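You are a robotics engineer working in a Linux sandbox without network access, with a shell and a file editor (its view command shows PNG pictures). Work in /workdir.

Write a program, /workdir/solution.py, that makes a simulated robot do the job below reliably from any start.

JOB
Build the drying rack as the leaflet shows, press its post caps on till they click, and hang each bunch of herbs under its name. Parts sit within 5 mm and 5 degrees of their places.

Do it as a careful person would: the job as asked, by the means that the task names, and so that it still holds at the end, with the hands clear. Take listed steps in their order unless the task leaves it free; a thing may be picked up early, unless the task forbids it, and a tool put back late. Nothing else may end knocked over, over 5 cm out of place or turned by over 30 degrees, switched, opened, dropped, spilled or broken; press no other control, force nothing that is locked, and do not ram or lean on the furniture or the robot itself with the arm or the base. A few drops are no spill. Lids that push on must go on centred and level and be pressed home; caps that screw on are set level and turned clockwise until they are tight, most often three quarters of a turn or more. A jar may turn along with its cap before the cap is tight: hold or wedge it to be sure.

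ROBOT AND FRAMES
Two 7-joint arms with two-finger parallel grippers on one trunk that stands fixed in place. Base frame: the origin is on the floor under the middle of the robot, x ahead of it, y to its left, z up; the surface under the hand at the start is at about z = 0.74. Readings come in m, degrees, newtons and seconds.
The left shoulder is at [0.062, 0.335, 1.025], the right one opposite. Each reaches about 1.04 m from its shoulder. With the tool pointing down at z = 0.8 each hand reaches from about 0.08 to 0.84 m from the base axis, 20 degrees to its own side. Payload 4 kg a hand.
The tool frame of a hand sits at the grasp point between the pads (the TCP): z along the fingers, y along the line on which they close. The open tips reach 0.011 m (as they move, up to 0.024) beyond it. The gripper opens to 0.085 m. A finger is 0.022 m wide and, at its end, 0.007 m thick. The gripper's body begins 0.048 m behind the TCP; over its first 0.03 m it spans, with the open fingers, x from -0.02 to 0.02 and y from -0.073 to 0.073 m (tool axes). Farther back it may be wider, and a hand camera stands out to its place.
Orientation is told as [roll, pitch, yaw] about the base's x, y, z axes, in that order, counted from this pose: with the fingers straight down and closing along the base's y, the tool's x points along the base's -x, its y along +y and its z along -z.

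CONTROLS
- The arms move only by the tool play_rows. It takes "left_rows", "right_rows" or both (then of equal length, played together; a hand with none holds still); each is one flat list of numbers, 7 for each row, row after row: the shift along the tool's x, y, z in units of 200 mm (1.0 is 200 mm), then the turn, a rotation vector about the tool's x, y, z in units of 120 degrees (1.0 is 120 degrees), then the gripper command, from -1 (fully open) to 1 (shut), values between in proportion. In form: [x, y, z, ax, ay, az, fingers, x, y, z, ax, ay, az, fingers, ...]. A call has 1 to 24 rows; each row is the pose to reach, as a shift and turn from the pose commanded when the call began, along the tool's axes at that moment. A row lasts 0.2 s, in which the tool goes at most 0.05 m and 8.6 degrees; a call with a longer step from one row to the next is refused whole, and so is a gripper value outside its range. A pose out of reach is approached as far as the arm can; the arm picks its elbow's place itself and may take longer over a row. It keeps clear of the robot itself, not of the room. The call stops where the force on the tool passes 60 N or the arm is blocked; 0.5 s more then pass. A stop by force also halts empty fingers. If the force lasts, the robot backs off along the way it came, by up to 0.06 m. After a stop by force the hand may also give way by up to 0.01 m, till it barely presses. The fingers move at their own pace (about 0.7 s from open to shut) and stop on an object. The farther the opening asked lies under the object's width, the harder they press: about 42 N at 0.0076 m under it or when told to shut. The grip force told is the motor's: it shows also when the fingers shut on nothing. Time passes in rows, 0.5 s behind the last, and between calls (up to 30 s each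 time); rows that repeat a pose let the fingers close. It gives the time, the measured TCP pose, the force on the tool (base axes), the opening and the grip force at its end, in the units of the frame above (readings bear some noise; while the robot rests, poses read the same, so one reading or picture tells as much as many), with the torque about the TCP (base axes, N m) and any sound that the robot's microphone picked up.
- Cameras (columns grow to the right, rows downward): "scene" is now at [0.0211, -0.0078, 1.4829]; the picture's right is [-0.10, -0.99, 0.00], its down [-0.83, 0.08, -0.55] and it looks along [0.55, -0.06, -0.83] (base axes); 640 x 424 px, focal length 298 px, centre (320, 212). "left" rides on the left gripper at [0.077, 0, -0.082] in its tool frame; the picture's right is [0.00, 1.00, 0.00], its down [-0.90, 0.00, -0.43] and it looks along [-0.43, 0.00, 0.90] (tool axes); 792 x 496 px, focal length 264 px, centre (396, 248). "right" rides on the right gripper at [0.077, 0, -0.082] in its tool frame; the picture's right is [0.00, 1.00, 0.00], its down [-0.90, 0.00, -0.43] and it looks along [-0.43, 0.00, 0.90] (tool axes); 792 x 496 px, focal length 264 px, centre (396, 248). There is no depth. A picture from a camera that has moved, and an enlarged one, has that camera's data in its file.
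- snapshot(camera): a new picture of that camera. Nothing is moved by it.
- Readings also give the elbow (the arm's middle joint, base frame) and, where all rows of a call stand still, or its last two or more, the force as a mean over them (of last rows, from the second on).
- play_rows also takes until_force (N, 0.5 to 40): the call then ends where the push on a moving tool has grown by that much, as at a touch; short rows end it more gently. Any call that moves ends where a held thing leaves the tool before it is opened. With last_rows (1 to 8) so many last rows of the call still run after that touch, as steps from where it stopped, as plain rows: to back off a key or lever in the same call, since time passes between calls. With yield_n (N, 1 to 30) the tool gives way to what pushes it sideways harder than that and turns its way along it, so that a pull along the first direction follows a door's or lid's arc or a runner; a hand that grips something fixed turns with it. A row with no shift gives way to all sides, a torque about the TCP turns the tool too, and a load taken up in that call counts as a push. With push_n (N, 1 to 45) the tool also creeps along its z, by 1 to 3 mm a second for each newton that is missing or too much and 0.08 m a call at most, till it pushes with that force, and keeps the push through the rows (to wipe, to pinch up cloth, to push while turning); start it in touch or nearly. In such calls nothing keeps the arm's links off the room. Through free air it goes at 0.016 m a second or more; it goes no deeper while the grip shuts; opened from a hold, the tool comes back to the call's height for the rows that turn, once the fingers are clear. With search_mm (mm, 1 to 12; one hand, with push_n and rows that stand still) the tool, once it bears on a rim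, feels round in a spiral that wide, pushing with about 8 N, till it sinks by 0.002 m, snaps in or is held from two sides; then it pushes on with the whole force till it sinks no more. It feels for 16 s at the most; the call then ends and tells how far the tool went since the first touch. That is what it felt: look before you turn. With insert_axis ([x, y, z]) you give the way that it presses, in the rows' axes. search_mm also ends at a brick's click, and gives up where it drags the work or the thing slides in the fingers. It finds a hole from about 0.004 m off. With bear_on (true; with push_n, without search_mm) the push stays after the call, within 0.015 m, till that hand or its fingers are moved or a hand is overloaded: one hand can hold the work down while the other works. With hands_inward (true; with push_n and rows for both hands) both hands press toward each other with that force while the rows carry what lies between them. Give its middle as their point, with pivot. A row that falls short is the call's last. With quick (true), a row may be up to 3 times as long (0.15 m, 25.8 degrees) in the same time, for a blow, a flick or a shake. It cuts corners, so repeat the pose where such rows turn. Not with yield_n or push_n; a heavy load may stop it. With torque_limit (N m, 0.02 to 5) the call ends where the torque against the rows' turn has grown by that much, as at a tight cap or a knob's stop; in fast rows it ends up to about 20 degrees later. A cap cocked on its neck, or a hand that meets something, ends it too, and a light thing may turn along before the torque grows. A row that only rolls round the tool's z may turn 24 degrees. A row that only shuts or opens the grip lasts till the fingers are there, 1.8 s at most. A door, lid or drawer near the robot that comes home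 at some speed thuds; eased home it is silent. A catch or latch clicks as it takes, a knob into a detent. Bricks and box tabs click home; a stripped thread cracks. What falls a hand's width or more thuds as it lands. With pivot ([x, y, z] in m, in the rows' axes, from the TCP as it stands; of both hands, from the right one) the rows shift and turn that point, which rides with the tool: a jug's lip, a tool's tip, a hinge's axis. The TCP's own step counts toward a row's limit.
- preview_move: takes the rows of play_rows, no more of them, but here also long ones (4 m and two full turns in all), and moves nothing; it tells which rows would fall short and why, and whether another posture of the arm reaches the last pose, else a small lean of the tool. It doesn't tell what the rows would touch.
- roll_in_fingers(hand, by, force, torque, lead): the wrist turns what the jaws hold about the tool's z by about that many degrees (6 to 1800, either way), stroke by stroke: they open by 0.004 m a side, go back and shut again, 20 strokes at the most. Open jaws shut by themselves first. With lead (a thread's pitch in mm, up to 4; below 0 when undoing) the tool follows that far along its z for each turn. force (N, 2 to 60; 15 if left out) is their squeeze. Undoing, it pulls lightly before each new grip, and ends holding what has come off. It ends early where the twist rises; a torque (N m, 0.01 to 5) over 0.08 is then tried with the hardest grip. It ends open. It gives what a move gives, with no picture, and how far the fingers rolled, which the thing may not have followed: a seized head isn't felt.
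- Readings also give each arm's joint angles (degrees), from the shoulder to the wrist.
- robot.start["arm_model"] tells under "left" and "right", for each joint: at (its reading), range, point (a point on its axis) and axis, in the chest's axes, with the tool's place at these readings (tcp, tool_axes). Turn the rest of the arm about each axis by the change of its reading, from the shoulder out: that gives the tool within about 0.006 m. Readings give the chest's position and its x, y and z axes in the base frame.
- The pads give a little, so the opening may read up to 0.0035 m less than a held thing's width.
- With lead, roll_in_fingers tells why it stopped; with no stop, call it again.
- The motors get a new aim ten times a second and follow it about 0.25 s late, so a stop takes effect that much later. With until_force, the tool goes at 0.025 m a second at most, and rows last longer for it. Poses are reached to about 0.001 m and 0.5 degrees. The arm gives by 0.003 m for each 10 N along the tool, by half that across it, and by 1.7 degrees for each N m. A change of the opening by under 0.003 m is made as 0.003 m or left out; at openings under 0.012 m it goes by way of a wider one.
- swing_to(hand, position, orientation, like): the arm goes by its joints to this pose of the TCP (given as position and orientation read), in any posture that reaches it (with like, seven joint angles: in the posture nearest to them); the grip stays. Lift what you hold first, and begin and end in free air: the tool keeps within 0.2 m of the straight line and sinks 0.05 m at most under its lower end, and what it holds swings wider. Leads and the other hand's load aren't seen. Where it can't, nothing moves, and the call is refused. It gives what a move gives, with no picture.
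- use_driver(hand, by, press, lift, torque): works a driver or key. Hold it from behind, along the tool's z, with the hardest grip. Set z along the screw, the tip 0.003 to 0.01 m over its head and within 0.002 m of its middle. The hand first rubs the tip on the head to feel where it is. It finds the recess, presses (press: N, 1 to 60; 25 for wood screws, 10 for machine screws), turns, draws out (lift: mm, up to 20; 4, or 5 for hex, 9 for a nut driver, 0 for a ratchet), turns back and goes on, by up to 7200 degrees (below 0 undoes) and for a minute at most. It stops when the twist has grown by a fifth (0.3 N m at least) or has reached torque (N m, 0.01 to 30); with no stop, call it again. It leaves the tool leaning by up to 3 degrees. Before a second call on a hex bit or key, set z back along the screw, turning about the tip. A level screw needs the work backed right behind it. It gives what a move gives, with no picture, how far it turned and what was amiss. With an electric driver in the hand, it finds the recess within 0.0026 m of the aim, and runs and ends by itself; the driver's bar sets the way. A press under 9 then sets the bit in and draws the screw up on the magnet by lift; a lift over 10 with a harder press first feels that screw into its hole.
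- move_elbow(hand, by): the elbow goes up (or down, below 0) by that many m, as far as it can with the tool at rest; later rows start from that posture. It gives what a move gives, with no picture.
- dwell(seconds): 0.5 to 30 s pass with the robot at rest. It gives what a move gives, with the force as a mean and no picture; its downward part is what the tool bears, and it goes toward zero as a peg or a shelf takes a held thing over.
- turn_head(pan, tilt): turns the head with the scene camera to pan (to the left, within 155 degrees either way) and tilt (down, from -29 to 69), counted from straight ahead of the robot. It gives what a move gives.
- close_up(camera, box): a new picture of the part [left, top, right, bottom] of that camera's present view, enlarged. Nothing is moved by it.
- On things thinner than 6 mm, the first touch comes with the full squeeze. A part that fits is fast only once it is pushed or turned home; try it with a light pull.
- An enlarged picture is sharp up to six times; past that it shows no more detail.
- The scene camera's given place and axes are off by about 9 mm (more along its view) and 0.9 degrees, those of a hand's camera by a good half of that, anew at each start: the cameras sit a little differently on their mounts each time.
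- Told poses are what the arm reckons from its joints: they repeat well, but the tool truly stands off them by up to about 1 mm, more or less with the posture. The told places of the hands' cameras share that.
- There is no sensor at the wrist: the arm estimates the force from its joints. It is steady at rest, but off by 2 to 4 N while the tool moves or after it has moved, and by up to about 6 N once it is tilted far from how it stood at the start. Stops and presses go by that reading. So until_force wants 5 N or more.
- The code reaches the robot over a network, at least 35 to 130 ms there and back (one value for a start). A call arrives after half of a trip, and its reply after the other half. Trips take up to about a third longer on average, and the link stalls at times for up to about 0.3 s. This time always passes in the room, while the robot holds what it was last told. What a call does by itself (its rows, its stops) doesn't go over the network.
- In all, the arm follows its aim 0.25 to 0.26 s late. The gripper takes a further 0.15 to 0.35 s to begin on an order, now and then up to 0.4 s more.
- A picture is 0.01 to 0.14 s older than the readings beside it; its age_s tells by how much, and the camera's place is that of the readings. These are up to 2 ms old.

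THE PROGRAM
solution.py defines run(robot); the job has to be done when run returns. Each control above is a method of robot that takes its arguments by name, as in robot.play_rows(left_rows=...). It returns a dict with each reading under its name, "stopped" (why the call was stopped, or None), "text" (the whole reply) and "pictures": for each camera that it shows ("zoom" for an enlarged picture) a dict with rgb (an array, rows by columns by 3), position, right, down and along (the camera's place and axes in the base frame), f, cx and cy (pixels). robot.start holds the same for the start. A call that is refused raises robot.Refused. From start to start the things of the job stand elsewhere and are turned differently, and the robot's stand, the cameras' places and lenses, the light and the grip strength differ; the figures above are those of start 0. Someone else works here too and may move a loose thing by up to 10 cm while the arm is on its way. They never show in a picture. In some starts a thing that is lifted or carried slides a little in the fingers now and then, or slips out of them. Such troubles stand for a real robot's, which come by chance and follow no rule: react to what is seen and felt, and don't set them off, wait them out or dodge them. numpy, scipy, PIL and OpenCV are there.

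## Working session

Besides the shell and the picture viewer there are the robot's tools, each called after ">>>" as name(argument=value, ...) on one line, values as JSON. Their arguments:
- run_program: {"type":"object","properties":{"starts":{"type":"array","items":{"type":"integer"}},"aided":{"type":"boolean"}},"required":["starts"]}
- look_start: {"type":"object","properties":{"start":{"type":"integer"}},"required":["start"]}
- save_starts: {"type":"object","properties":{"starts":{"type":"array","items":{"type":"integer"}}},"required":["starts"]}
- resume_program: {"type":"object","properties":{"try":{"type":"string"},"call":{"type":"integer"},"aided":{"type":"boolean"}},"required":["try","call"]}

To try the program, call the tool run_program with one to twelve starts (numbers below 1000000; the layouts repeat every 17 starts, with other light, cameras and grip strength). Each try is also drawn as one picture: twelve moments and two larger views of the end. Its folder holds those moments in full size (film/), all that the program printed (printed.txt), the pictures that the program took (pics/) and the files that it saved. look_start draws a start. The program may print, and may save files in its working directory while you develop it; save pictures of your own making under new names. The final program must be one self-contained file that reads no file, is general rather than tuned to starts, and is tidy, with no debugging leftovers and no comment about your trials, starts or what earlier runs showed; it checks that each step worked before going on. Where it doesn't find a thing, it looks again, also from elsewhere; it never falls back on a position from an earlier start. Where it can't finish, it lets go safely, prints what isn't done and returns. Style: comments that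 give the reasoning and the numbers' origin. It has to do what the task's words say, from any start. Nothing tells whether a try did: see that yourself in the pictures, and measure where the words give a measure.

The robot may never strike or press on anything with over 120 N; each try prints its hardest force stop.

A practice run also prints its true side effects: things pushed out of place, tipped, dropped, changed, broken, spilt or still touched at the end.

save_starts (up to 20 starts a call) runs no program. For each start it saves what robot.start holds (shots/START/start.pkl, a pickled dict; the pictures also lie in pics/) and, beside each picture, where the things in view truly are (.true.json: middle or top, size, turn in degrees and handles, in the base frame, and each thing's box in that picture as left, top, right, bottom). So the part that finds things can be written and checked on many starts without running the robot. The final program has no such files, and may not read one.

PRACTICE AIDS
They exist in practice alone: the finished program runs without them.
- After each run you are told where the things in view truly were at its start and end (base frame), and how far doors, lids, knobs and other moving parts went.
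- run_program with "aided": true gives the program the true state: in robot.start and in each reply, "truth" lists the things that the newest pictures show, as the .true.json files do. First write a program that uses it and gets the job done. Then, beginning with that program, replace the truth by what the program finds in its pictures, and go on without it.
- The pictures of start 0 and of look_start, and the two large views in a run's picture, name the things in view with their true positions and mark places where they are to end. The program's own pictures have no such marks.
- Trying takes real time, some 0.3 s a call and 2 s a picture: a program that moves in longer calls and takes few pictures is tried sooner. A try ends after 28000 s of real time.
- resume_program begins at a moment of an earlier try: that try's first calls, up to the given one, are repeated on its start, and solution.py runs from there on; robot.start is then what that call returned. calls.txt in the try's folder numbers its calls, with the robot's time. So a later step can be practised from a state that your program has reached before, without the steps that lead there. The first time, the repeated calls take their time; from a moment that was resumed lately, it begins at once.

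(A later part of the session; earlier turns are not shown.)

View /workdir/pics/m.png

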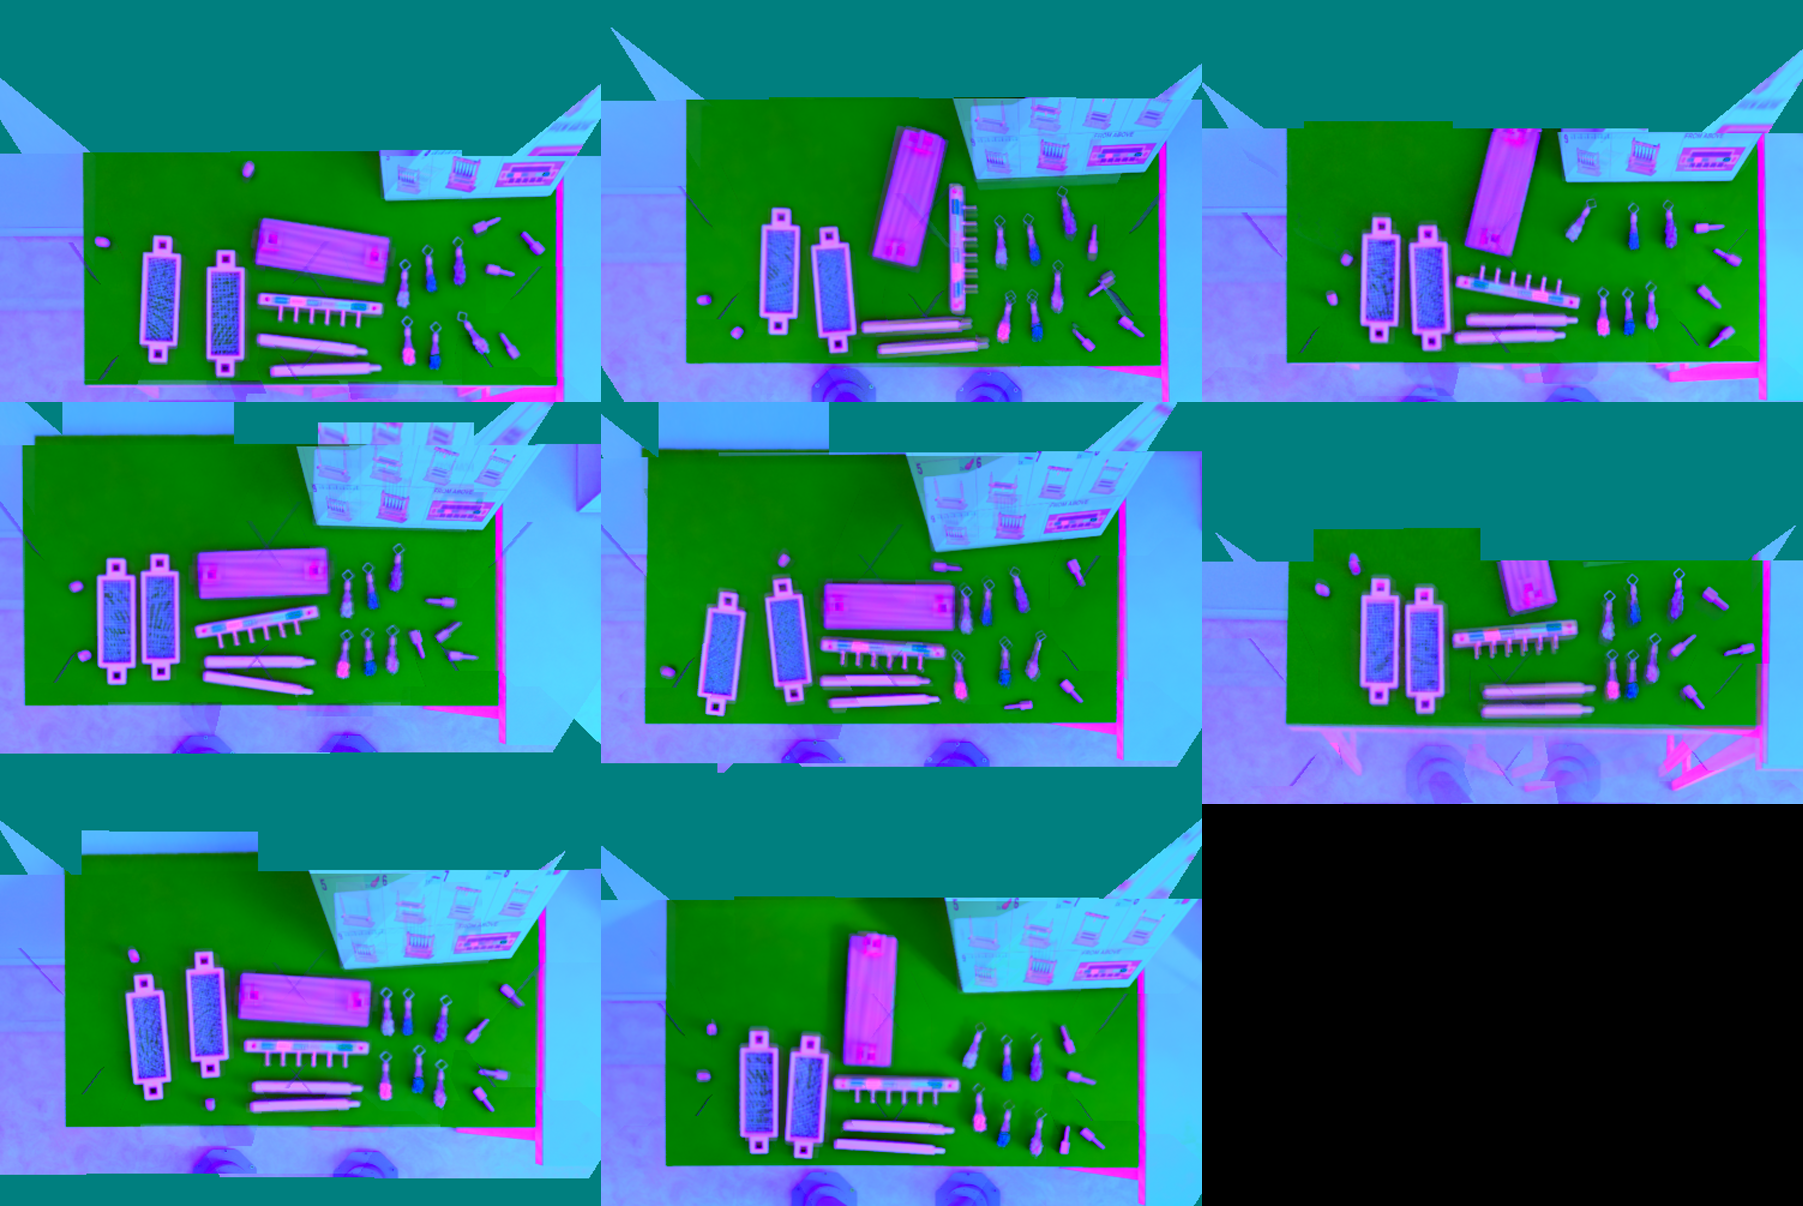

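```bash
cd /workdir && ls . src dev runs && wc -l src/* && cat src/10_geom.py src/20_shape.py src/25_parts.py
```

```text
.:
dev
pics
runs
shots
solution.py
src
start0

dev:
ba.pkl
ba.py
ba2.py
ba3.py
build.py
load.py
mini.py
models0.py
mont.py
old_fit.py
old_shape.py
ortho.py
pad.py
replay.py
show.py
t_elbow.py
t_kin.py
t_pad.py
t_sv.py
tail.py
truth.py
x_survey.py

runs:
002_start0
003_start3
004_start3
005_start3
006_start3
008_start1
008_start10
008_start11
008_start12
008_start13
008_start16
008_start5
008_start7
008_start9
009_start5
010_start1
010_start10
010_start11
010_start12
010_start13
010_start16
010_start7
010_start9

src:
10_geom.py
20_shape.py
25_parts.py
30_fit.py
35_find.py
40_kin.py
45_clear.py
50_hand.py
   75 src/10_geom.py
  112 src/20_shape.py
  167 src/25_parts.py
  222 src/30_fit.py
  178 src/35_find.py
  114 src/40_kin.py
   51 src/45_clear.py
  237 src/50_hand.py
 1156 total
import itertools

import cv2
import numpy as np
from scipy.ndimage import binary_fill_holes, distance_transform_edt
from scipy.optimize import linear_sum_assignment
from scipy.sparse.csgraph import dijkstra
from scipy.spatial.distance import cdist
from scipy.spatial.transform import Rotation

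MM = 0.001
X, Y, Z = np.eye(3)


# ---------------------------------------------------------------- poses (4 x 4 matrices)

def pose(p=(0, 0, 0), R=np.eye(3)):
    T = np.eye(4)
    T[:3, :3], T[:3, 3] = R, p
    return T


def shift(x=0.0, y=0.0, z=0.0):
    return pose((x, y, z))


def turn(axis, degrees):
    return pose(R=Rotation.from_rotvec(np.radians(degrees) * np.asarray(axis, float)).as_matrix())


def inv(T):
    return pose(-T[:3, :3].T @ T[:3, 3], T[:3, :3].T)


def apply(T, points):
    return np.asarray(points, float) @ T[:3, :3].T + T[:3, 3]


def unit(v):
    v = np.asarray(v, float)
    return v / (np.linalg.norm(v, axis=-1, keepdims=True) + 1e-12)


def twist(x):
    """The pose of a shift x[:3] and a rotation vector x[3:] (radians)."""
    return pose(x[:3], Rotation.from_rotvec(x[3:]).as_matrix())


def untwist(T):
    return np.r_[T[:3, 3], Rotation.from_matrix(T[:3, :3]).as_rotvec()]


def apart(A, B):
    """Distance (m) and angle (degrees) between two poses."""
    x = untwist(inv(A) @ B)
    return np.linalg.norm(x[:3]), np.degrees(np.linalg.norm(x[3:]))


def between(A, B, t):
    return A @ twist(t * untwist(inv(A) @ B))


def heading(v):
    return np.degrees(np.arctan2(v[1], v[0]))


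def wrap(degrees):
    return (degrees + 180) % 360 - 180


def spread(mm, degrees):
    """Standard deviations of a pose's six freedoms, from mm and degrees (one or three each)."""
    return np.r_[np.ones(3) * mm * MM, np.radians(np.ones(3) * degrees)]


# ---------------------------------------------------------------- shapes of the parts

class Shape:
    """What a camera sees of a part: straight edges, outlines of round rods, and the boxes
    that hide them. It is built in mm and kept in m."""

    BEVEL = 0.6 * MM  # the wood's edges are eased by about this radius

    def __init__(self):
        self.boxes, self.lines, self.rods = [], [], []

    def solid(self, lo, hi):
        self.boxes.append(np.sort(np.array([lo, hi], float), axis=0) * MM)

    def line(self, a, b, n1=(0, 0, 0), n2=(0, 0, 0)):
        """An edge from a to b; n1 and n2 are the normals of the faces that meet in it."""
        self.lines.append([np.array(a, float) * MM, np.array(b, float) * MM, n1, n2])

    def box_edges(self, lo, hi, without=()):
        """A box's edges, without those on the faces named as (axis, 0 for low or 1 for high)."""
        ends = np.sort(np.array([lo, hi], float), axis=0)
        for k in range(3):
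            i, j = (k + 1) % 3, (k + 2) % 3
            for si, sj in itertools.product((0, 1), repeat=2):
                if (i, si) not in without and (j, sj) not in without:
                    a, b = ends.copy()
                    a[i] = b[i] = ends[si, i]
                    a[j] = b[j] = ends[sj, j]
                    self.line(a, b, (2 * si - 1) * np.eye(3)[i], (2 * sj - 1) * np.eye(3)[j])

    def box(self, lo, hi, without=()):
        self.solid(lo, hi)
        self.box_edges(lo, hi, without)

    def mouth(self, centre, u, v, normal):
        """The rim of a rectangular hole with the half sides u and v."""
        c, u, v = (np.array(w, float) for w in (centre, u, v))
        for a, b in ((u, v), (-u, v), (v, u), (-v, u)):
            self.line(c + a - b, c + a + b, normal, -unit(a))

    def collar(self, x, outer, hole, z0, z1, without=()):
        """A square block at x with an upright square hole."""
        o, h = outer / 2, hole / 2
        self.box_edges((x - o, -o, z0), (x + o, o, z1), without)
        for s in (-1, 1):
            self.solid((x - o, s * h, z0), (x + o, s * o, z1))
            self.solid((x + s * h, -o, z0), (x + s * o, o, z1))
        self.mouth((x, 0, z1), h * X, h * Y, Z)

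    def ring(self, centre, u, v, radius, pieces=16):
        t = np.linspace(0, 2 * np.pi, pieces + 1)[:, None]
        r = radius / np.cos(np.pi / pieces)  # the pieces touch the circle at their middles
        points = np.array(centre, float) + r * (np.cos(t) * u + np.sin(t) * v)
            self.line(a, b)

    def rod(self, a, b, radius, end_radius=None):
        self.rods.append(np.r_[a, b, radius, radius if end_radius is None else end_radius] * MM)

    def done(self):
        self.boxes = np.array(self.boxes).reshape(-1, 2, 3)
        self.lines = np.array(self.lines, float).reshape(-1, 4, 3)
        self.rods = np.array(self.rods).reshape(-1, 8)
        return self

    def edges(self, eye):
        """Both ends of every edge as seen from eye, in the part's frame."""
        a, b, n1, n2 = self.lines.transpose(1, 0, 2)
        # An eased edge shows where its rounding is grazed by the view, or else at its middle.
        across = unit(np.cross(b - a, eye - a))
        across *= np.sign(np.sum(across * (n1 + n2), 1, keepdims=True))
        outline = np.sum(n1 * (eye - a), 1) * np.sum(n2 * (eye - a), 1) < 0
        inward = self.BEVEL * (np.where(outline[:, None], across, unit(n1 + n2)) - n1 - n2)
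        p, q, rp, rq = self.rods[:, :3], self.rods[:, 3:6], self.rods[:, 6:7], self.rods[:, 7:]
        side = unit(np.cross(q - p, eye - p))
        return (np.vstack([a + inward, p + rp * side, p - rp * side]),
                np.vstack([b + inward, q + rq * side, q - rq * side]))


def hidden(boxes, points, eye, margin=0.0):
    """Which points lie behind one of the boxes (shrunk by margin), seen from eye."""
    if not len(boxes):
        return np.zeros(len(points), bool)
    if len(boxes) > 4:  # most rays miss the box around them all
        near = hidden(np.array([[boxes.min((0, 1)), boxes.max((0, 1))]]), points, eye)
        near[near] = np.any([hidden(boxes[i:i + 4], points[near], eye, margin) for i in range(0, len(boxes), 4)], axis=0)
        return near
    ray = eye - points
    ray = np.where(np.abs(ray) < 1e-9, 1e-9, ray)[:, None]
    t0 = (boxes[None, :, 0] + margin - points[:, None]) / ray
    t1 = (boxes[None, :, 1] - margin - points[:, None]) / ray
    enter, leave = np.minimum(t0, t1).max(2), np.maximum(t0, t1).min(2)
    return ((enter < leave) & (leave > 0) & (enter < 1)).any(1)


def tip_reach(opening):
    """How far the finger tips stand beyond the TCP: they swing forward as they close, on
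    links of 57 mm, from 11 mm when open to 24 mm."""
    return np.sqrt(0.057 ** 2 - (opening / 2 - 0.006) ** 2) - 0.0328


def finger_boxes(opening):
    """Pads, links and palm of a gripper as boxes in its tool frame."""
    y, z = opening / 2, tip_reach(opening)
    boxes = [[(-0.038, -0.045, -0.16), (0.038, 0.045, -0.075)], [(-0.02, -0.045, -0.08), (0.02, 0.045, -0.048)]]
    for s in (-1, 1):
        boxes += [[(-0.0115, s * y, z - 0.038), (0.0115, s * (y + 0.008), z + 0.0005)],
                  [(-0.0145, s * (y + 0.001), z - 0.055), (0.0145, s * (y + 0.027), z - 0.036)],
                  [(-0.02, s * y * 0.5, -0.08), (0.02, s * (y * 0.6 + 0.048), z - 0.048)]]
    return np.sort(np.array(boxes), axis=1)


# The sizes are in mm, measured on the parts in close pictures. The rack's frame is the base's:
# x along it, y to the back, z up from its underside. The lettered side is its front.
POST_X = 135           # sockets, screen ears and rail holes from the middle
SOCKET_TOP = 34
SOCKET_FLOOR = 4
POST_SHOULDER = 241    # from the post's foot, as are the next two
POST_TIP = 270
KEY_HOLES = (52, 94)   # middles of the 9 x 13 holes for the 8 x 12 keys
RAIL_HEIGHT = 18
PEG_PITCH = 39
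PEG_TIP = 49           # from the rail's middle line; the knob is its last 6 mm
LOOP = 13.5            # from the middle of a bunch's diamond loop to its corners


def base_shape():
    s = Shape()
    s.box((-160, -55, 0), (160, 55, 18.5))
    for x in (-POST_X, POST_X):
        s.collar(x, 44, 20.8, 18.5, SOCKET_TOP, without=[(2, 0)])
    return s.done()


def post_shape():
    """Its foot is at the origin and its key holes run along y."""
    s = Shape()
    s.box((-10, -10, 0), (10, 10, POST_SHOULDER))
    s.rod((0, 0, POST_SHOULDER), (0, 0, POST_TIP - 3), 6)
    s.rod((0, 0, POST_TIP - 3), (0, 0, POST_TIP), 6, 3.5)
    s.ring((0, 0, POST_TIP), X, Y, 3.5, 8)
    s.solid((-4.5, -4.5, POST_SHOULDER), (4.5, 4.5, POST_TIP))
    for z, side in itertools.product(KEY_HOLES, (-1, 1)):
        s.mouth((0, 10 * side, z), 4.5 * X, 6.4 * Z, side * Y)
    return s.done()


def screen_shape():
    s = Shape()
    s.box_edges((-113, -45, 0), (113, 45, 16))
    s.mouth((0, 0, 16), 105 * X, 37 * Y, Z)
    for side in (-1, 1):
        s.solid((-113, 45 * side, 0), (113, 37 * side, 16))
        s.solid((114 * side, -45, 0), (105 * side, 45, 16))
        s.collar(POST_X * side, 42, 22.5, 0, 16, without=[(0, int(side < 0))])
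        s.mouth((POST_X * side, 0, 0), 11.25 * X, 11.25 * Y, -Z)
    return s.done()


def peg_x(index):
    return (index - 2.5) * PEG_PITCH


def rail_shape():
    """Its pegs point to the front, each under a 37 x 17 label."""
    s = Shape()
    s.box((-152, -12, 0), (152, 12, RAIL_HEIGHT))
    for side, z in itertools.product((-1, 1), (0, RAIL_HEIGHT)):
        s.ring((POST_X * side, 0, z), X, Y, 6.5)
    for x in map(peg_x, range(6)):
        s.rod((x, -12, 9), (x, 6 - PEG_TIP, 9), 2.9)
        s.rod((x, 6 - PEG_TIP, 9), (x, 3.5 - PEG_TIP, 9), 3, 4.8)
        s.rod((x, 2.5 - PEG_TIP, 9), (x, -PEG_TIP, 9), 4.8, 2.8)
        s.solid((x - 2.2, -12, 6.8), (x + 2.2, -PEG_TIP, 11.2))
        corners = np.array([(-1, -1, 0), (1, -1, 0), (1, 1, 0), (-1, 1, 0)]) * (18.5, 8.5, 0) + (x, 0, RAIL_HEIGHT)
        for i in range(4):
            s.line(corners[i - 1], corners[i])
    return s.done()


def key_shape():
    """Its shaft runs along y from the origin, where the head begins. The tip tapers sideways only."""
    s = Shape()
    s.box((-10, -29, -6), (10, 0, 6))
    s.box((-4, 0, -6), (4, 37, 6), without=[(1, 0), (1, 1)])
    s.solid((-1.6, 37, -6), (1.6, 42, 6))
    for a in (-1, 1):
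        s.line((-1.6, 42, 6 * a), (1.6, 42, 6 * a), Y, a * Z)
        s.line((1.6 * a, 42, -6), (1.6 * a, 42, 6))
        for b in (-1, 1):
            s.line((4 * a, 37, 6 * b), (1.6 * a, 42, 6 * b), a * X, b * Z)
    return s.done()


def cap_shape():
    """Its mouth is at the origin and its dome at +z."""
    s = Shape()
    profile = ((0, 11), (15, 11), (19, 10.3), (23, 8.4), (26, 5.5))
    for (z0, r0), (z1, r1) in zip(profile, profile[1:]):
        s.rod((0, 0, z0), (0, 0, z1), r0, r1)
    s.ring((0, 0, 0), X, Y, 10.8)
    s.ring((0, 0, 0), X, Y, 6.3, 12)
    s.solid((-9.8, -4.5, 0), (9.8, 4.5, 19))
    s.solid((-4.5, -9.8, 0), (4.5, 9.8, 19))
    s.solid((-7.6, -7.6, 0), (7.6, 7.6, 20))
    s.solid((-4, -4, 0), (4, 4, 27))
    return s.done()


def bunch_shape():
    """The middle of its loop is the origin; it hangs along -z, and a peg passes along y."""
    s = Shape()
    corners = LOOP * np.array([X, Z, -X, -Z])
    for i in range(4):
        s.rod(corners[i - 1], corners[i], 1.1)
    s.rod((0, 0, -36), (0, 0, -19), 6.2)      # the twine
    s.rod((0, 0, -19), (0, 0, -13.5), 4.5)    # the stems' ends
    s.solid((-4.3, -4.3, -50), (4.3, 4.3, -14))
    s.solid((-8, -7, -70), (8, 7, -50))
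    s.solid((-13, -11, -104), (13, 11, -70))
    return s.done()


def pad_shape(opening):
    """What a hand's own camera sees of its 22 x 37.5 pads, in the tool frame: the dark inner
    faces and the pale strips beside them."""
    s = Shape()
    y, z = opening / 2 / MM, tip_reach(opening) / MM
    for side in (-1, 1):
        s.line((-11, side * y, z - 3), (-11, side * y, z - 37))
        s.line((-8, side * y, z), (8, side * y, z))
        for out in (1.1, 7.2):
            s.line((11, side * (y + out), z - 3), (11, side * (y + out), z - 37))
        s.line((11, side * (y + 1.5), z - 37.5), (11, side * (y + 7), z - 37.5))
    return s.done()


class Kind:
    """A kind of part: its shape, how many the kit has, its outer bulk (boxes, mm), its tone
    and the ways it can lie on the table, the usual one first."""

    def __init__(self, name, shape, count, bulk, tone, lies):
        self.name, self.shape, self.count, self.tone = name, shape, count, tone
        self.bulk = np.sort(np.array(bulk, float), axis=1) * MM
        self.corners = np.array([c for lo, hi in self.bulk for c in itertools.product(*zip(lo, hi))])
        self.middle = (self.corners.min(0) + self.corners.max(0)) / 2
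        self.length = np.ptp(self.corners, axis=0).max()
        self.balls = self.filled()
        self.rests = [shift(z=-apply(R, self.corners - self.middle)[:, 2].min()) @ R @ pose(-self.middle) for R in lies]

    def filled(self):
        """The bulk filled with balls (x, y, z, radius), for keeping it clear while it is carried."""
        balls = []
        for lo, hi in self.bulk:
            radius = max((hi - lo).min() / 2, 6 * MM)
            steps = [np.linspace(a + radius, b - radius, int((b - a) / radius / 2.5) + 1) if b - a > 2.6 * radius
                     else [(a + b) / 2] for a, b in zip(lo, hi)]
            balls += [(*c, 1.3 * radius) for c in itertools.product(*steps)]
        return np.array(balls)


FLAT = np.eye(4)
BASE = Kind("base", base_shape(), 1, [[(-160, -55, 0), (160, 55, 18.5)], [(-157, -22, 18), (-113, 22, 34)],
                                      [(113, -22, 18), (157, 22, 34)]], "dark", [FLAT])
POST = Kind("post", post_shape(), 2, [[(-10, -10, 0), (10, 10, 241)], [(-6, -6, 241), (6, 6, 270)]], "light",
            [turn(Y, 90), turn(X, 90)])
SCREEN = Kind("screen", screen_shape(), 2,
              [[(-113, -45, 0), (113, -37, 16)], [(-113, 37, 0), (113, 45, 16)], [(-113, -45, 0), (-105, 45, 16)],
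               [(105, -45, 0), (113, 45, 16)], [(-156, -21, 0), (-113, 21, 16)], [(113, -21, 0), (156, 21, 16)]],
              "light", [FLAT])
RAIL = Kind("rail", rail_shape(), 1, [[(-152, -12, 0), (152, 12, 18)]]
            + [[(peg_x(i) - 4, -PEG_TIP, 5), (peg_x(i) + 4, -12, 13)] for i in range(6)], "light", [FLAT])
KEY = Kind("key", key_shape(), 4, [[(-10, -29, -6), (10, 0, 6)], [(-4, 0, -6), (4, 42, 6)]], "dark", [FLAT])
CAP = Kind("cap", cap_shape(), 2, [[(-11, -11, 0), (11, 11, 20)], [(-7, -7, 20), (7, 7, 28)]], "dark", [turn(X, 90)])
BUNCH = Kind("bunch", bunch_shape(), 6, [[(-15, -12, -108), (15, 12, -68)], [(-9, -8, -68), (9, 8, -48)],
                                         [(-6, -6, -48), (6, 6, -14)], [(-14, -1, -14), (14, 1, 15)]], "herb", [turn(X, 90)])
KINDS = (BASE, SCREEN, RAIL, POST, BUNCH, KEY, CAP)  # large first: their outlines hold look-alikes of the small
```

```bash
cd /workdir && cat src/30_fit.py src/35_find.py
```

```text
# ---------------------------------------------------------------- pictures and edge fitting

def camera_pose(picture):
    axes = np.array([picture["right"], picture["down"], picture["along"]]).T
    return pose(picture["position"], Rotation.from_matrix(axes).as_matrix())


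class View:
    """A picture with its camera. mount corrects the camera's told place; blocked tells which
    points the robot itself hides."""

    def __init__(self, camera, picture, mount=np.eye(4), blocked=None):
        self.camera, self.blocked = camera, blocked or (lambda points, eye: np.zeros(len(points), bool))
        self.T = camera_pose(picture) @ mount
        self.f, self.centre = picture["f"], np.array([picture["cx"], picture["cy"]]) - 0.5
        self.smooth = cv2.GaussianBlur(np.asarray(picture["rgb"], np.float32), (0, 0), 0.7)
        self.size = np.array(self.smooth.shape[1::-1])

    @property
    def eye(self):
        return self.T[:3, 3]

    def project(self, points, T=None):
        """Pixels and depths of points, for the camera at T if given."""
        c = apply(inv(self.T if T is None else T), points)
        return self.f * c[..., :2] / np.maximum(c[..., 2:], 1e-3) + self.centre, c[..., 2]

    def shows(self, points, border=3):
        uv, depth = self.project(points)
        seen = (depth > 0.03) & (uv > border).all(-1) & (uv < self.size - 1 - border).all(-1)
        seen[seen] = ~self.blocked(points[seen], self.eye)
        return seen

    def at(self, image, uv):
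        """Values of an image of this view at any array of pixels."""
        flat = uv.reshape(-1, 2).astype(np.float32)
        count = len(flat)
        flat = np.resize(flat, (count // 1000 + 1, 1000, 2))  # OpenCV limits a map's sides
        values = cv2.remap(image, flat, None, cv2.INTER_LINEAR, borderMode=cv2.BORDER_REPLICATE)
        return values.reshape(flat.size // 2, -1)[:count].reshape(uv.shape[:-1] + image.shape[2:])


class Edges:
    """Short pieces of a shape's visible edges in one view, each with the picture's edge
    strength along a line across it, out to reach (m at the part) on either side."""

    STEPS = 41  # samples on each line

    def __init__(self, view, shape, T, reach, others=(), keep=None):
        self.view = view
        eye = apply(inv(T), view.eye)
        a, b = shape.edges(eye)
        # Pieces of about 10 pixels, but 2 to 8 mm: long enough to average the grain away.
        piece = np.clip(10 * np.linalg.norm((a + b) / 2 - eye, axis=1) / view.f, 2 * MM, 8 * MM)
        counts = np.maximum(1, np.linalg.norm(b - a, axis=1) // piece).astype(int)
        edge = np.repeat(np.arange(len(a)), counts)
        part = np.concatenate([(np.arange(n) + 0.5) / n for n in counts])
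        half = ((b - a) / counts[:, None] * 0.35)[edge]
        points = a[edge] + part[:, None] * (b - a)[edge]
        world = apply(T, points)
        seen = view.shows(world, 6)
        seen &= ~hidden(shape.boxes, points + 1.2 * MM * unit(eye - points), eye, 0.25 * MM)
        for other, place in others:
            near = apply(inv(place), world[seen] + 1.2 * MM * unit(view.eye - world[seen]))
            seen[seen] = ~hidden(other.boxes, near, apply(inv(place), view.eye))
        if keep is not None:
            seen &= keep(points)
        uv, depth = view.project(world)
        along = view.project(apply(T, points + half))[0] - uv
        seen &= np.linalg.norm(along, axis=1) > 0.25 * view.f * np.linalg.norm(half, axis=1) / np.abs(depth)
        self.points, self.uv, along = points[seen], uv[seen], along[seen]
        self.normal = unit(along)[:, ::-1] * (1, -1)
        self.pixel = depth[seen] / view.f  # size of a pixel at each piece, m
        self.step = np.maximum(reach / self.pixel / (self.STEPS // 2), 0.25)  # pixels
        self.strength = self.profiles(along) if seen.any() else np.zeros((0, self.STEPS))

    def profiles(self, along):
        offsets = np.arange(self.STEPS) - self.STEPS // 2
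        line = self.uv[:, None] + (self.step[:, None] * offsets)[..., None] * self.normal[:, None]
        gap = (np.maximum(self.step, 1.0)[:, None] * self.normal)[:, None]
        ahead, behind = (sum(self.view.at(self.view.smooth, line + t * along[:, None] + side)
                             for t in np.linspace(-1, 1, 5)) / 5 for side in (gap, -gap))
        # Taken relative to the light about it, an edge is as strong in the shade as in the sun.
        r, g, b = ((ahead - behind) / (ahead.mean(1, keepdims=True) + 14)).transpose(2, 0, 1)
        return np.sqrt(((r + g + b) / 3) ** 2 + (r - b) ** 2 + (g - (r + b) / 2) ** 2)

    def offsets(self, T, camera):
        """Where the pieces fall on their lines (pixels) for these poses of part and camera."""
        uv = self.view.project(apply(T, self.points), camera)[0]
        return np.sum((uv - self.uv) * self.normal, axis=1)

    def nearest(self, offsets, width):
        """The edge that best suits each piece, as an offset, with a weight from 0 to 1. Strong
        edges count more, and those further off than width (m) less."""
        g = self.strength
        mid = g[:, 1:-1]
        peak = (mid > g[:, :-2]) & (mid >= g[:, 2:])
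        fine = 0.5 * (g[:, :-2] - g[:, 2:]) / np.minimum(g[:, :-2] - 2 * mid + g[:, 2:], -1e-6)
        place = (np.arange(1, self.STEPS - 1) - self.STEPS // 2 + np.clip(fine, -1, 1)) * self.step[:, None]
        width = np.maximum(width / self.pixel, 0.7)[:, None]
        worth = peak * mid ** 2 / (mid ** 2 + 0.12 ** 2) / (1 + ((place - offsets[:, None]) / width) ** 2) ** 2
        best = worth.argmax(1)[:, None]
        return np.take_along_axis(place, best, 1)[:, 0], np.take_along_axis(worth, best, 1)[:, 0]

    @property
    def noise(self):
        """Scatter of a measured edge in pixels: a third of a pixel, and 0.15 mm for its easing."""
        return np.hypot(0.35, 0.15 * MM / self.pixel)


def slopes(function, count):
    """Derivatives at zero of a function of so many small numbers."""
    value = function(np.zeros(count))
    return np.array([function(1e-5 * e) - value for e in np.eye(count)]).T / 1e-5


def best_offset(edges, J, sigma):
    """Searches the range that sigma allows for the change of pose that lays most pieces on
    edges. Plain descent would settle on whichever edge happens to be next."""
    rng = np.random.default_rng(0)
    strength = np.vstack([e.strength for e in edges]).astype(np.float32)
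    rows = np.arange(0, len(J), 1 + len(J) // 500)
    strength = strength / (strength + 0.2)
    J = (J / np.concatenate([e.step for e in edges])[:, None])[rows]
    best = np.zeros(len(sigma))
    for scale, blur in ((1.0, 2.0), (0.4, 1.3), (0.15, 0.8)):
        smooth = cv2.GaussianBlur(strength, (13, 1), blur, borderType=cv2.BORDER_CONSTANT)
        tries = best + np.vstack([0 * best, rng.normal(size=(1200, len(sigma))) * sigma * scale])
        index = np.clip(np.rint(tries @ J.T).astype(int) + Edges.STEPS // 2, 0, Edges.STEPS - 1)
        score = smooth[rows, index].mean(1) * (1 - 0.01 * np.sum((tries / sigma) ** 2, axis=1))
        best = tries[score.argmax()]
    return best


class Guess:
    """A pose that fit() may improve: T may be off by sigma along and about the axes of frame.
    With a shape it is a part's pose, and keep may choose the edges to go by. Without one it is
    the correction of a camera's place, in the camera's own axes."""

    def __init__(self, shape, T, sigma, frame, keep=None):
        self.shape, self.T, self.sigma, self.frame, self.keep = shape, T, np.maximum(sigma, 1e-6), frame, keep
        self.share = 0.0  # of the visible edges, how many were found where the pose puts them

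    def at(self, x):
        return self.frame @ twist(x) @ inv(self.frame) @ self.T

    def reach(self):
        """How far its edges may lie from where they are expected."""
        points = 0.7 * Z[None] if self.shape is None else apply(self.T, self.shape.edges(Z)[0])
        if self.keep is not None:
            points = points[self.keep(apply(inv(self.T), points))]
        lever = np.linalg.norm(apply(inv(self.frame), points), axis=1).max(initial=0)
        return 2.5 * max(self.sigma[:3].max(), lever * self.sigma[3:].max())


def fit(guesses, views, others=(), cameras=None):
    """Moves the guesses till their edges match the views. others are (shape, pose) of things
    that may hide them; cameras maps a camera's name to the guess of its correction."""
    cameras = cameras or {}
    unknowns = list(guesses) + list(cameras.values())
    slot = {id(u): slice(6 * i, 6 * i + 6) for i, u in enumerate(unknowns)}
    sigma = np.concatenate([u.sigma for u in unknowns])
    x = np.zeros(len(sigma))
    told = {id(v): v.T for v in views}

    def eye(view, x):
        camera = cameras.get(view.camera)
        return told[id(view)] if camera is None else told[id(view)] @ camera.at(x[slot[id(camera)]])

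    def offsets(guess, edges, x):
        return edges.offsets(guess.at(x[slot[id(guess)]]), eye(edges.view, x))

    def measure(reach):
        """All edge pieces, with how each moves with the unknowns."""
        pieces, rows = [], []
        for view in views:
            view.T = eye(view, x)
            for g in guesses:
                rest = list(others) + [(o.shape, o.at(x[slot[id(o)]])) for o in guesses if o is not g]
                edges = Edges(view, g.shape, g.at(x[slot[id(g)]]), reach(g), rest, g.keep)
                if len(edges.uv):
                    J = np.zeros((len(edges.uv), len(x)))
                    for u in filter(None, (g, cameras.get(view.camera))):
                        spot = np.eye(len(x))[slot[id(u)]]
                        J[:, slot[id(u)]] = slopes(lambda d: offsets(g, edges, x + d @ spot), 6)
                    pieces.append((g, edges))
                    rows.append(J)
        return pieces, np.vstack(rows or [np.zeros((0, len(x)))])

    def search(group, reach):
        pieces, J = measure(reach)
        for u in group:
            mine = np.abs(J[:, slot[id(u)]]).sum(1) > 0
            ends = np.cumsum([len(e.uv) for _, e in pieces])
            edges = [e for (_, e), end in zip(pieces, ends) if mine[end - 1]]
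            if edges:
                x[slot[id(u)]] += best_offset(edges, J[mine][:, slot[id(u)]], u.sigma)

    loose = [c for c in cameras.values() if c.reach() > 3 * MM]
    if loose:
        search(loose, lambda g: min(max(c.reach() for c in loose), 45 * MM))
    search(guesses, lambda g: np.clip(g.reach(), 2 * MM, 20 * MM))
    found = {}
    for reach in (3 * MM, 1.5 * MM):
        pieces, J = measure(lambda g: reach)
        if not pieces:
            break
        noise = np.concatenate([e.noise for _, e in pieces])
        for width in np.geomspace(reach / 3, 0.35 * MM, 4):
            now = [offsets(g, e, x) for g, e in pieces]
            found = {(id(g), id(e)): e.nearest(o, width) for (g, e), o in zip(pieces, now)}
            place, weight = np.hstack(list(found.values()))
            # Neighbouring pieces share their errors, so four count as one against the prior.
            w = weight / noise ** 2 / 4
            x += np.linalg.solve(J.T * w @ J + np.diag(sigma ** -2), J.T @ (w * (place - np.concatenate(now))) - x / sigma ** 2)
    for view in views:
        view.T = eye(view, x)
    for u in unknowns:
        weights = np.concatenate([w for (owner, _), (_, w) in found.items() if owner == id(u)] or [[]])
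        u.T, u.share = u.at(x[slot[id(u)]]), np.sum(weights > 0.25) / max(len(weights), 8)


# ---------------------------------------------------------------- finding parts on the table

LIKELY = 0.45  # parts in plain view score 0.6 to 0.95, and look-alikes under 0.4


def tones(view):
    """The picture as brightness, warmth (red over blue) and green, in logarithms and relative
    to the table, which cancels the light's strength and cast. In a camera's first picture the
    table is the bluest of the colours that fill much of it."""
    if not hasattr(view, "tones"):
        r, g, b = np.log(view.smooth + 14).transpose(2, 0, 1)
        colour = np.dstack([(r + g + b) / 3, r - b, g - (r + b) / 2])
        sample = colour[::3, ::3].reshape(-1, 3)
        sample = sample[sample[:, 0] > np.log(55)]  # the black fingers have no colour to speak of
        if view.camera.table is None:
            counts, bounds = np.histogram(sample[:, 1], np.arange(-0.9, 0.12, 0.02))
            counts = np.convolve(counts, [1, 2, 3, 2, 1], "same")
            peak = np.argmax((counts >= np.roll(counts, -1)) & (counts >= 0.2 * counts.max()))
            view.camera.table = np.median(sample[np.abs(sample[:, 1] - bounds[peak] - 0.01) < 0.05], axis=0)
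        table = sample[np.abs(sample[:, 1:] - view.camera.table[1:]).max(1) < 0.06]
        view.tones = colour - (np.median(table, axis=0) if len(table) > 1000 else view.camera.table)
        # Shade moves the table's colour by up to 0.1; the palest flowers lie 0.3 from it.
        view.things = np.clip((np.hypot(view.tones[..., 1], 1.6 * view.tones[..., 2]) - 0.11) / 0.12, 0, 1)
    return view.tones


def colours(views, points, shapes=(), of="tones"):
    """The tones (or the share of things other than bare table) at points, averaged over the
    views that show them; NaN where none does."""
    total, count = 0.0, np.zeros(len(points))
    for view in views:
        tones(view)
        seen = view.shows(points)
        for shape, T in shapes:
            seen[seen] = ~hidden(shape.boxes, apply(inv(T), points[seen]), apply(inv(T), view.eye))
        weight = seen / np.sum((points - view.eye) ** 2, axis=1) ** 2  # near views are the sharper
        values = view.at(getattr(view, of), view.project(points)[0]).reshape(len(points), -1)
        total, count = total + weight[:, None] * values, count + weight
    return total / np.where(count > 0, count, np.nan)[:, None]


def average(values, otherwise):
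    values = values[np.isfinite(values).all(1)]
    return values.mean(0) if len(values) >= 3 else np.full(values.shape[1], otherwise)


class Plan:
    """A grid over the table, seen from above: rows along x, columns along y."""

    def __init__(self, lo, hi, cell):
        self.lo, self.cell = np.array(lo[:2], float), cell
        self.shape = tuple(np.ceil((np.array(hi[:2]) - self.lo) / cell).astype(int) + 1)

    def point(self, index, z=0.0):
        index = np.asarray(index, float)
        return np.concatenate([self.lo + index * self.cell, np.full(index.shape[:-1] + (1,), z)], axis=-1)

    def points(self, z):
        return self.point(np.indices(self.shape).reshape(2, -1).T, z)

    def index(self, points):
        return (np.asarray(points)[..., :2] - self.lo) / self.cell

    def footprint(self, boxes, T, margin=0.0):
        mask = np.zeros(self.shape, np.uint8)
        for lo, hi in boxes:
            corners = apply(T, list(itertools.product(*zip(lo - margin, hi + margin))))
            hull = cv2.convexHull(np.rint(16 * self.index(corners)[:, ::-1]).astype(np.int32))
            cv2.fillConvexPoly(mask, hull, 1, cv2.LINE_8, 4)
        return mask > 0


def template(kind, T, cell):
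    """A part's plan at T as weights: the part sums to 1, a band of table round it to -1."""
    half = np.ceil((kind.length / 2 * 1.1 + 0.02) / cell) * cell
    plan = Plan((-half, -half), (half - cell / 2, half - cell / 2), cell)
    inside = plan.footprint(kind.shape.boxes, T, -cell / 3)
    filled = binary_fill_holes(plan.footprint(kind.bulk if kind is not BUNCH else kind.shape.boxes, T))
    gap = distance_transform_edt(~filled) * cell
    band = (gap > 3 * MM) & (gap < 11 * MM)
    return (inside / inside.sum() - band / band.sum()).astype(np.float32)


def candidates(kind, rest, plan, things, level, count):
    """The poses at which a part's plan best matches the map of things."""
    step = 3 if kind.length > 0.2 else 10
    best, yaws = np.full(plan.shape, -1.0, np.float32), np.zeros(plan.shape)
    for yaw in range(0, 360, step):
        score = cv2.filter2D(things, -1, template(kind, turn(Z, yaw) @ rest, plan.cell), borderType=cv2.BORDER_REPLICATE)
        yaws[score > best] = yaw
        best = np.maximum(best, score)
    found = []
    while len(found) < count and best.max() > 0.35:
        index = np.unravel_index(best.argmax(), best.shape)
        found.append(pose(plan.point(index, level)) @ turn(Z, yaws[index]))
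        best[plan.footprint(kind.bulk, found[-1] @ rest, 8 * MM)] = -1
        best[index] = -1
    return found


def lying(kind, T, mm, degrees, height=0.7):
    """The guess for a part that lies on the table."""
    return Guess(kind.shape, T, spread((mm, mm, height), (0.15, 0.15, degrees)), pose(apply(T, kind.middle)))


def likeness(kind, T, views, others=()):
    """How well the pictures show this part lying at T, from 0 to 1: it must cover its place
    in its own tone, with bare table about it."""
    rng = np.random.default_rng(0)
    boxes = kind.shape.boxes
    sizes = np.prod(boxes[:, 1] - boxes[:, 0], axis=1)
    picked = boxes[rng.choice(len(boxes), 300, p=sizes / sizes.sum())]
    inner = apply(T, picked[:, 0] + rng.uniform(0.15, 0.85, (300, 3)) * (picked[:, 1] - picked[:, 0]))
    corners = apply(T, kind.corners)
    plan = Plan(corners.min(0) - 0.012, corners.max(0) + 0.012, 2 * MM)
    gap = distance_transform_edt(~binary_fill_holes(plan.footprint(kind.bulk, T))) * plan.cell
    band = plan.point(np.argwhere((gap > 2 * MM) & (gap < 7 * MM)), corners[:, 2].min())
    cover = colours(views, inner, others, "things")
    if np.isfinite(cover).mean() < 0.4:
        return 0.0
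    bare = 1 - average(colours(views, band, list(others) + [(kind.shape, T)], "things"), 1.0)[0]
    light, warmth, green = np.nanmedian(colours(views, inner, others), axis=0)
    # Walnut is 0.3 to 0.9 darker than the table, the pale wood about as bright; both are 0.6 warmer.
    tone = {"dark": light < -0.1 and warmth > 0.35 and green < 0.03, "light": light > -0.3 and warmth > 0.35,
            "herb": stems(T, views) > 0.06}[kind.tone]
    return average(cover, 0.0)[0] * bare * tone


def patch(T, x, y, z):
    """Points that fill a box (ranges in mm) of a part at T."""
    return apply(T, np.array(list(itertools.product(*(np.linspace(*r, 6) for r in (x, y, z))))) * MM)


def stems(T, views):
    """How green a bunch at T is between its twine and its flowers."""
    return average(colours(views, patch(T, (-3, 3), (-3, 3), (-60, -42))), 0.0)[2]


def settle(kind, T, views, others=(), mm=3.0, degrees=3.0, height=0.7):
    """The fitted pose of a part lying near T, and a score for it from 0 to 1."""
    guess = lying(kind, T, mm, degrees, height)
    fit([guess], views, others)
    return guess.T, likeness(kind, guess.T, views, others) * (0.5 + 0.5 * guess.share)


def spot(kind, views, plan, things, level, others, count, rests=(0,), height=0.5):
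    """Up to count parts of a kind as (score, pose), the best first. things is the map of what
    is still unexplained, and others are the (shape, pose) of the parts already known."""
    found = []
    for rest in (kind.rests[i] for i in rests):
        for place in candidates(kind, rest, plan, things, level, count + 2):
            # Plans hardly tell a post's foot from its top, or a cap's mouth from its dome.
            yaws = {POST: (0, 180), RAIL: (0, 180), CAP: range(0, 360, 45)}.get(kind, (0,))
            degrees = 1.5 if kind.length > 0.2 else 15 if kind is CAP else 5
            tries = [settle(kind, place @ turn(Z, yaw) @ rest, views, others, 3.0, degrees, height)[::-1] for yaw in yaws]
            found.append(max(tries, key=lambda t: t[0]))
    note(kind.name, np.array(sorted((f[0] for f in found), reverse=True)))  # dev
    distinct = []
    for score, T in sorted(found, key=lambda t: -t[0]):
        middle = apply(T, kind.middle)
        if score > LIKELY and all(np.linalg.norm(apply(U, kind.middle) - middle) > 0.02 for _, U in distinct):
            distinct.append((score, T))
    return distinct[:count]


def calibrate_on_pads(view, tool, opening):
    """The shift of a hand's camera that lays the pads where it sees them. Its place is told to
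    about 3 mm across its view and 6 mm along it."""
    tries = [Guess(pad_shape(opening), pose(view.T[:3, 2] * depth * MM) @ tool, spread(3, 0), tool) for depth in (-12, -6, 0, 6, 12)]
    for pads in tries:
        fit([pads], [view])
    pads = max(tries, key=lambda g: g.share)
    pads.sigma = spread(1, 0) + 1e-6
    fit([pads], [view])
    note("pads", pads.share, (pads.T - tool)[:3, 3] / MM)  # dev
    return inv(view.T) @ tool @ inv(pads.T) @ view.T
```

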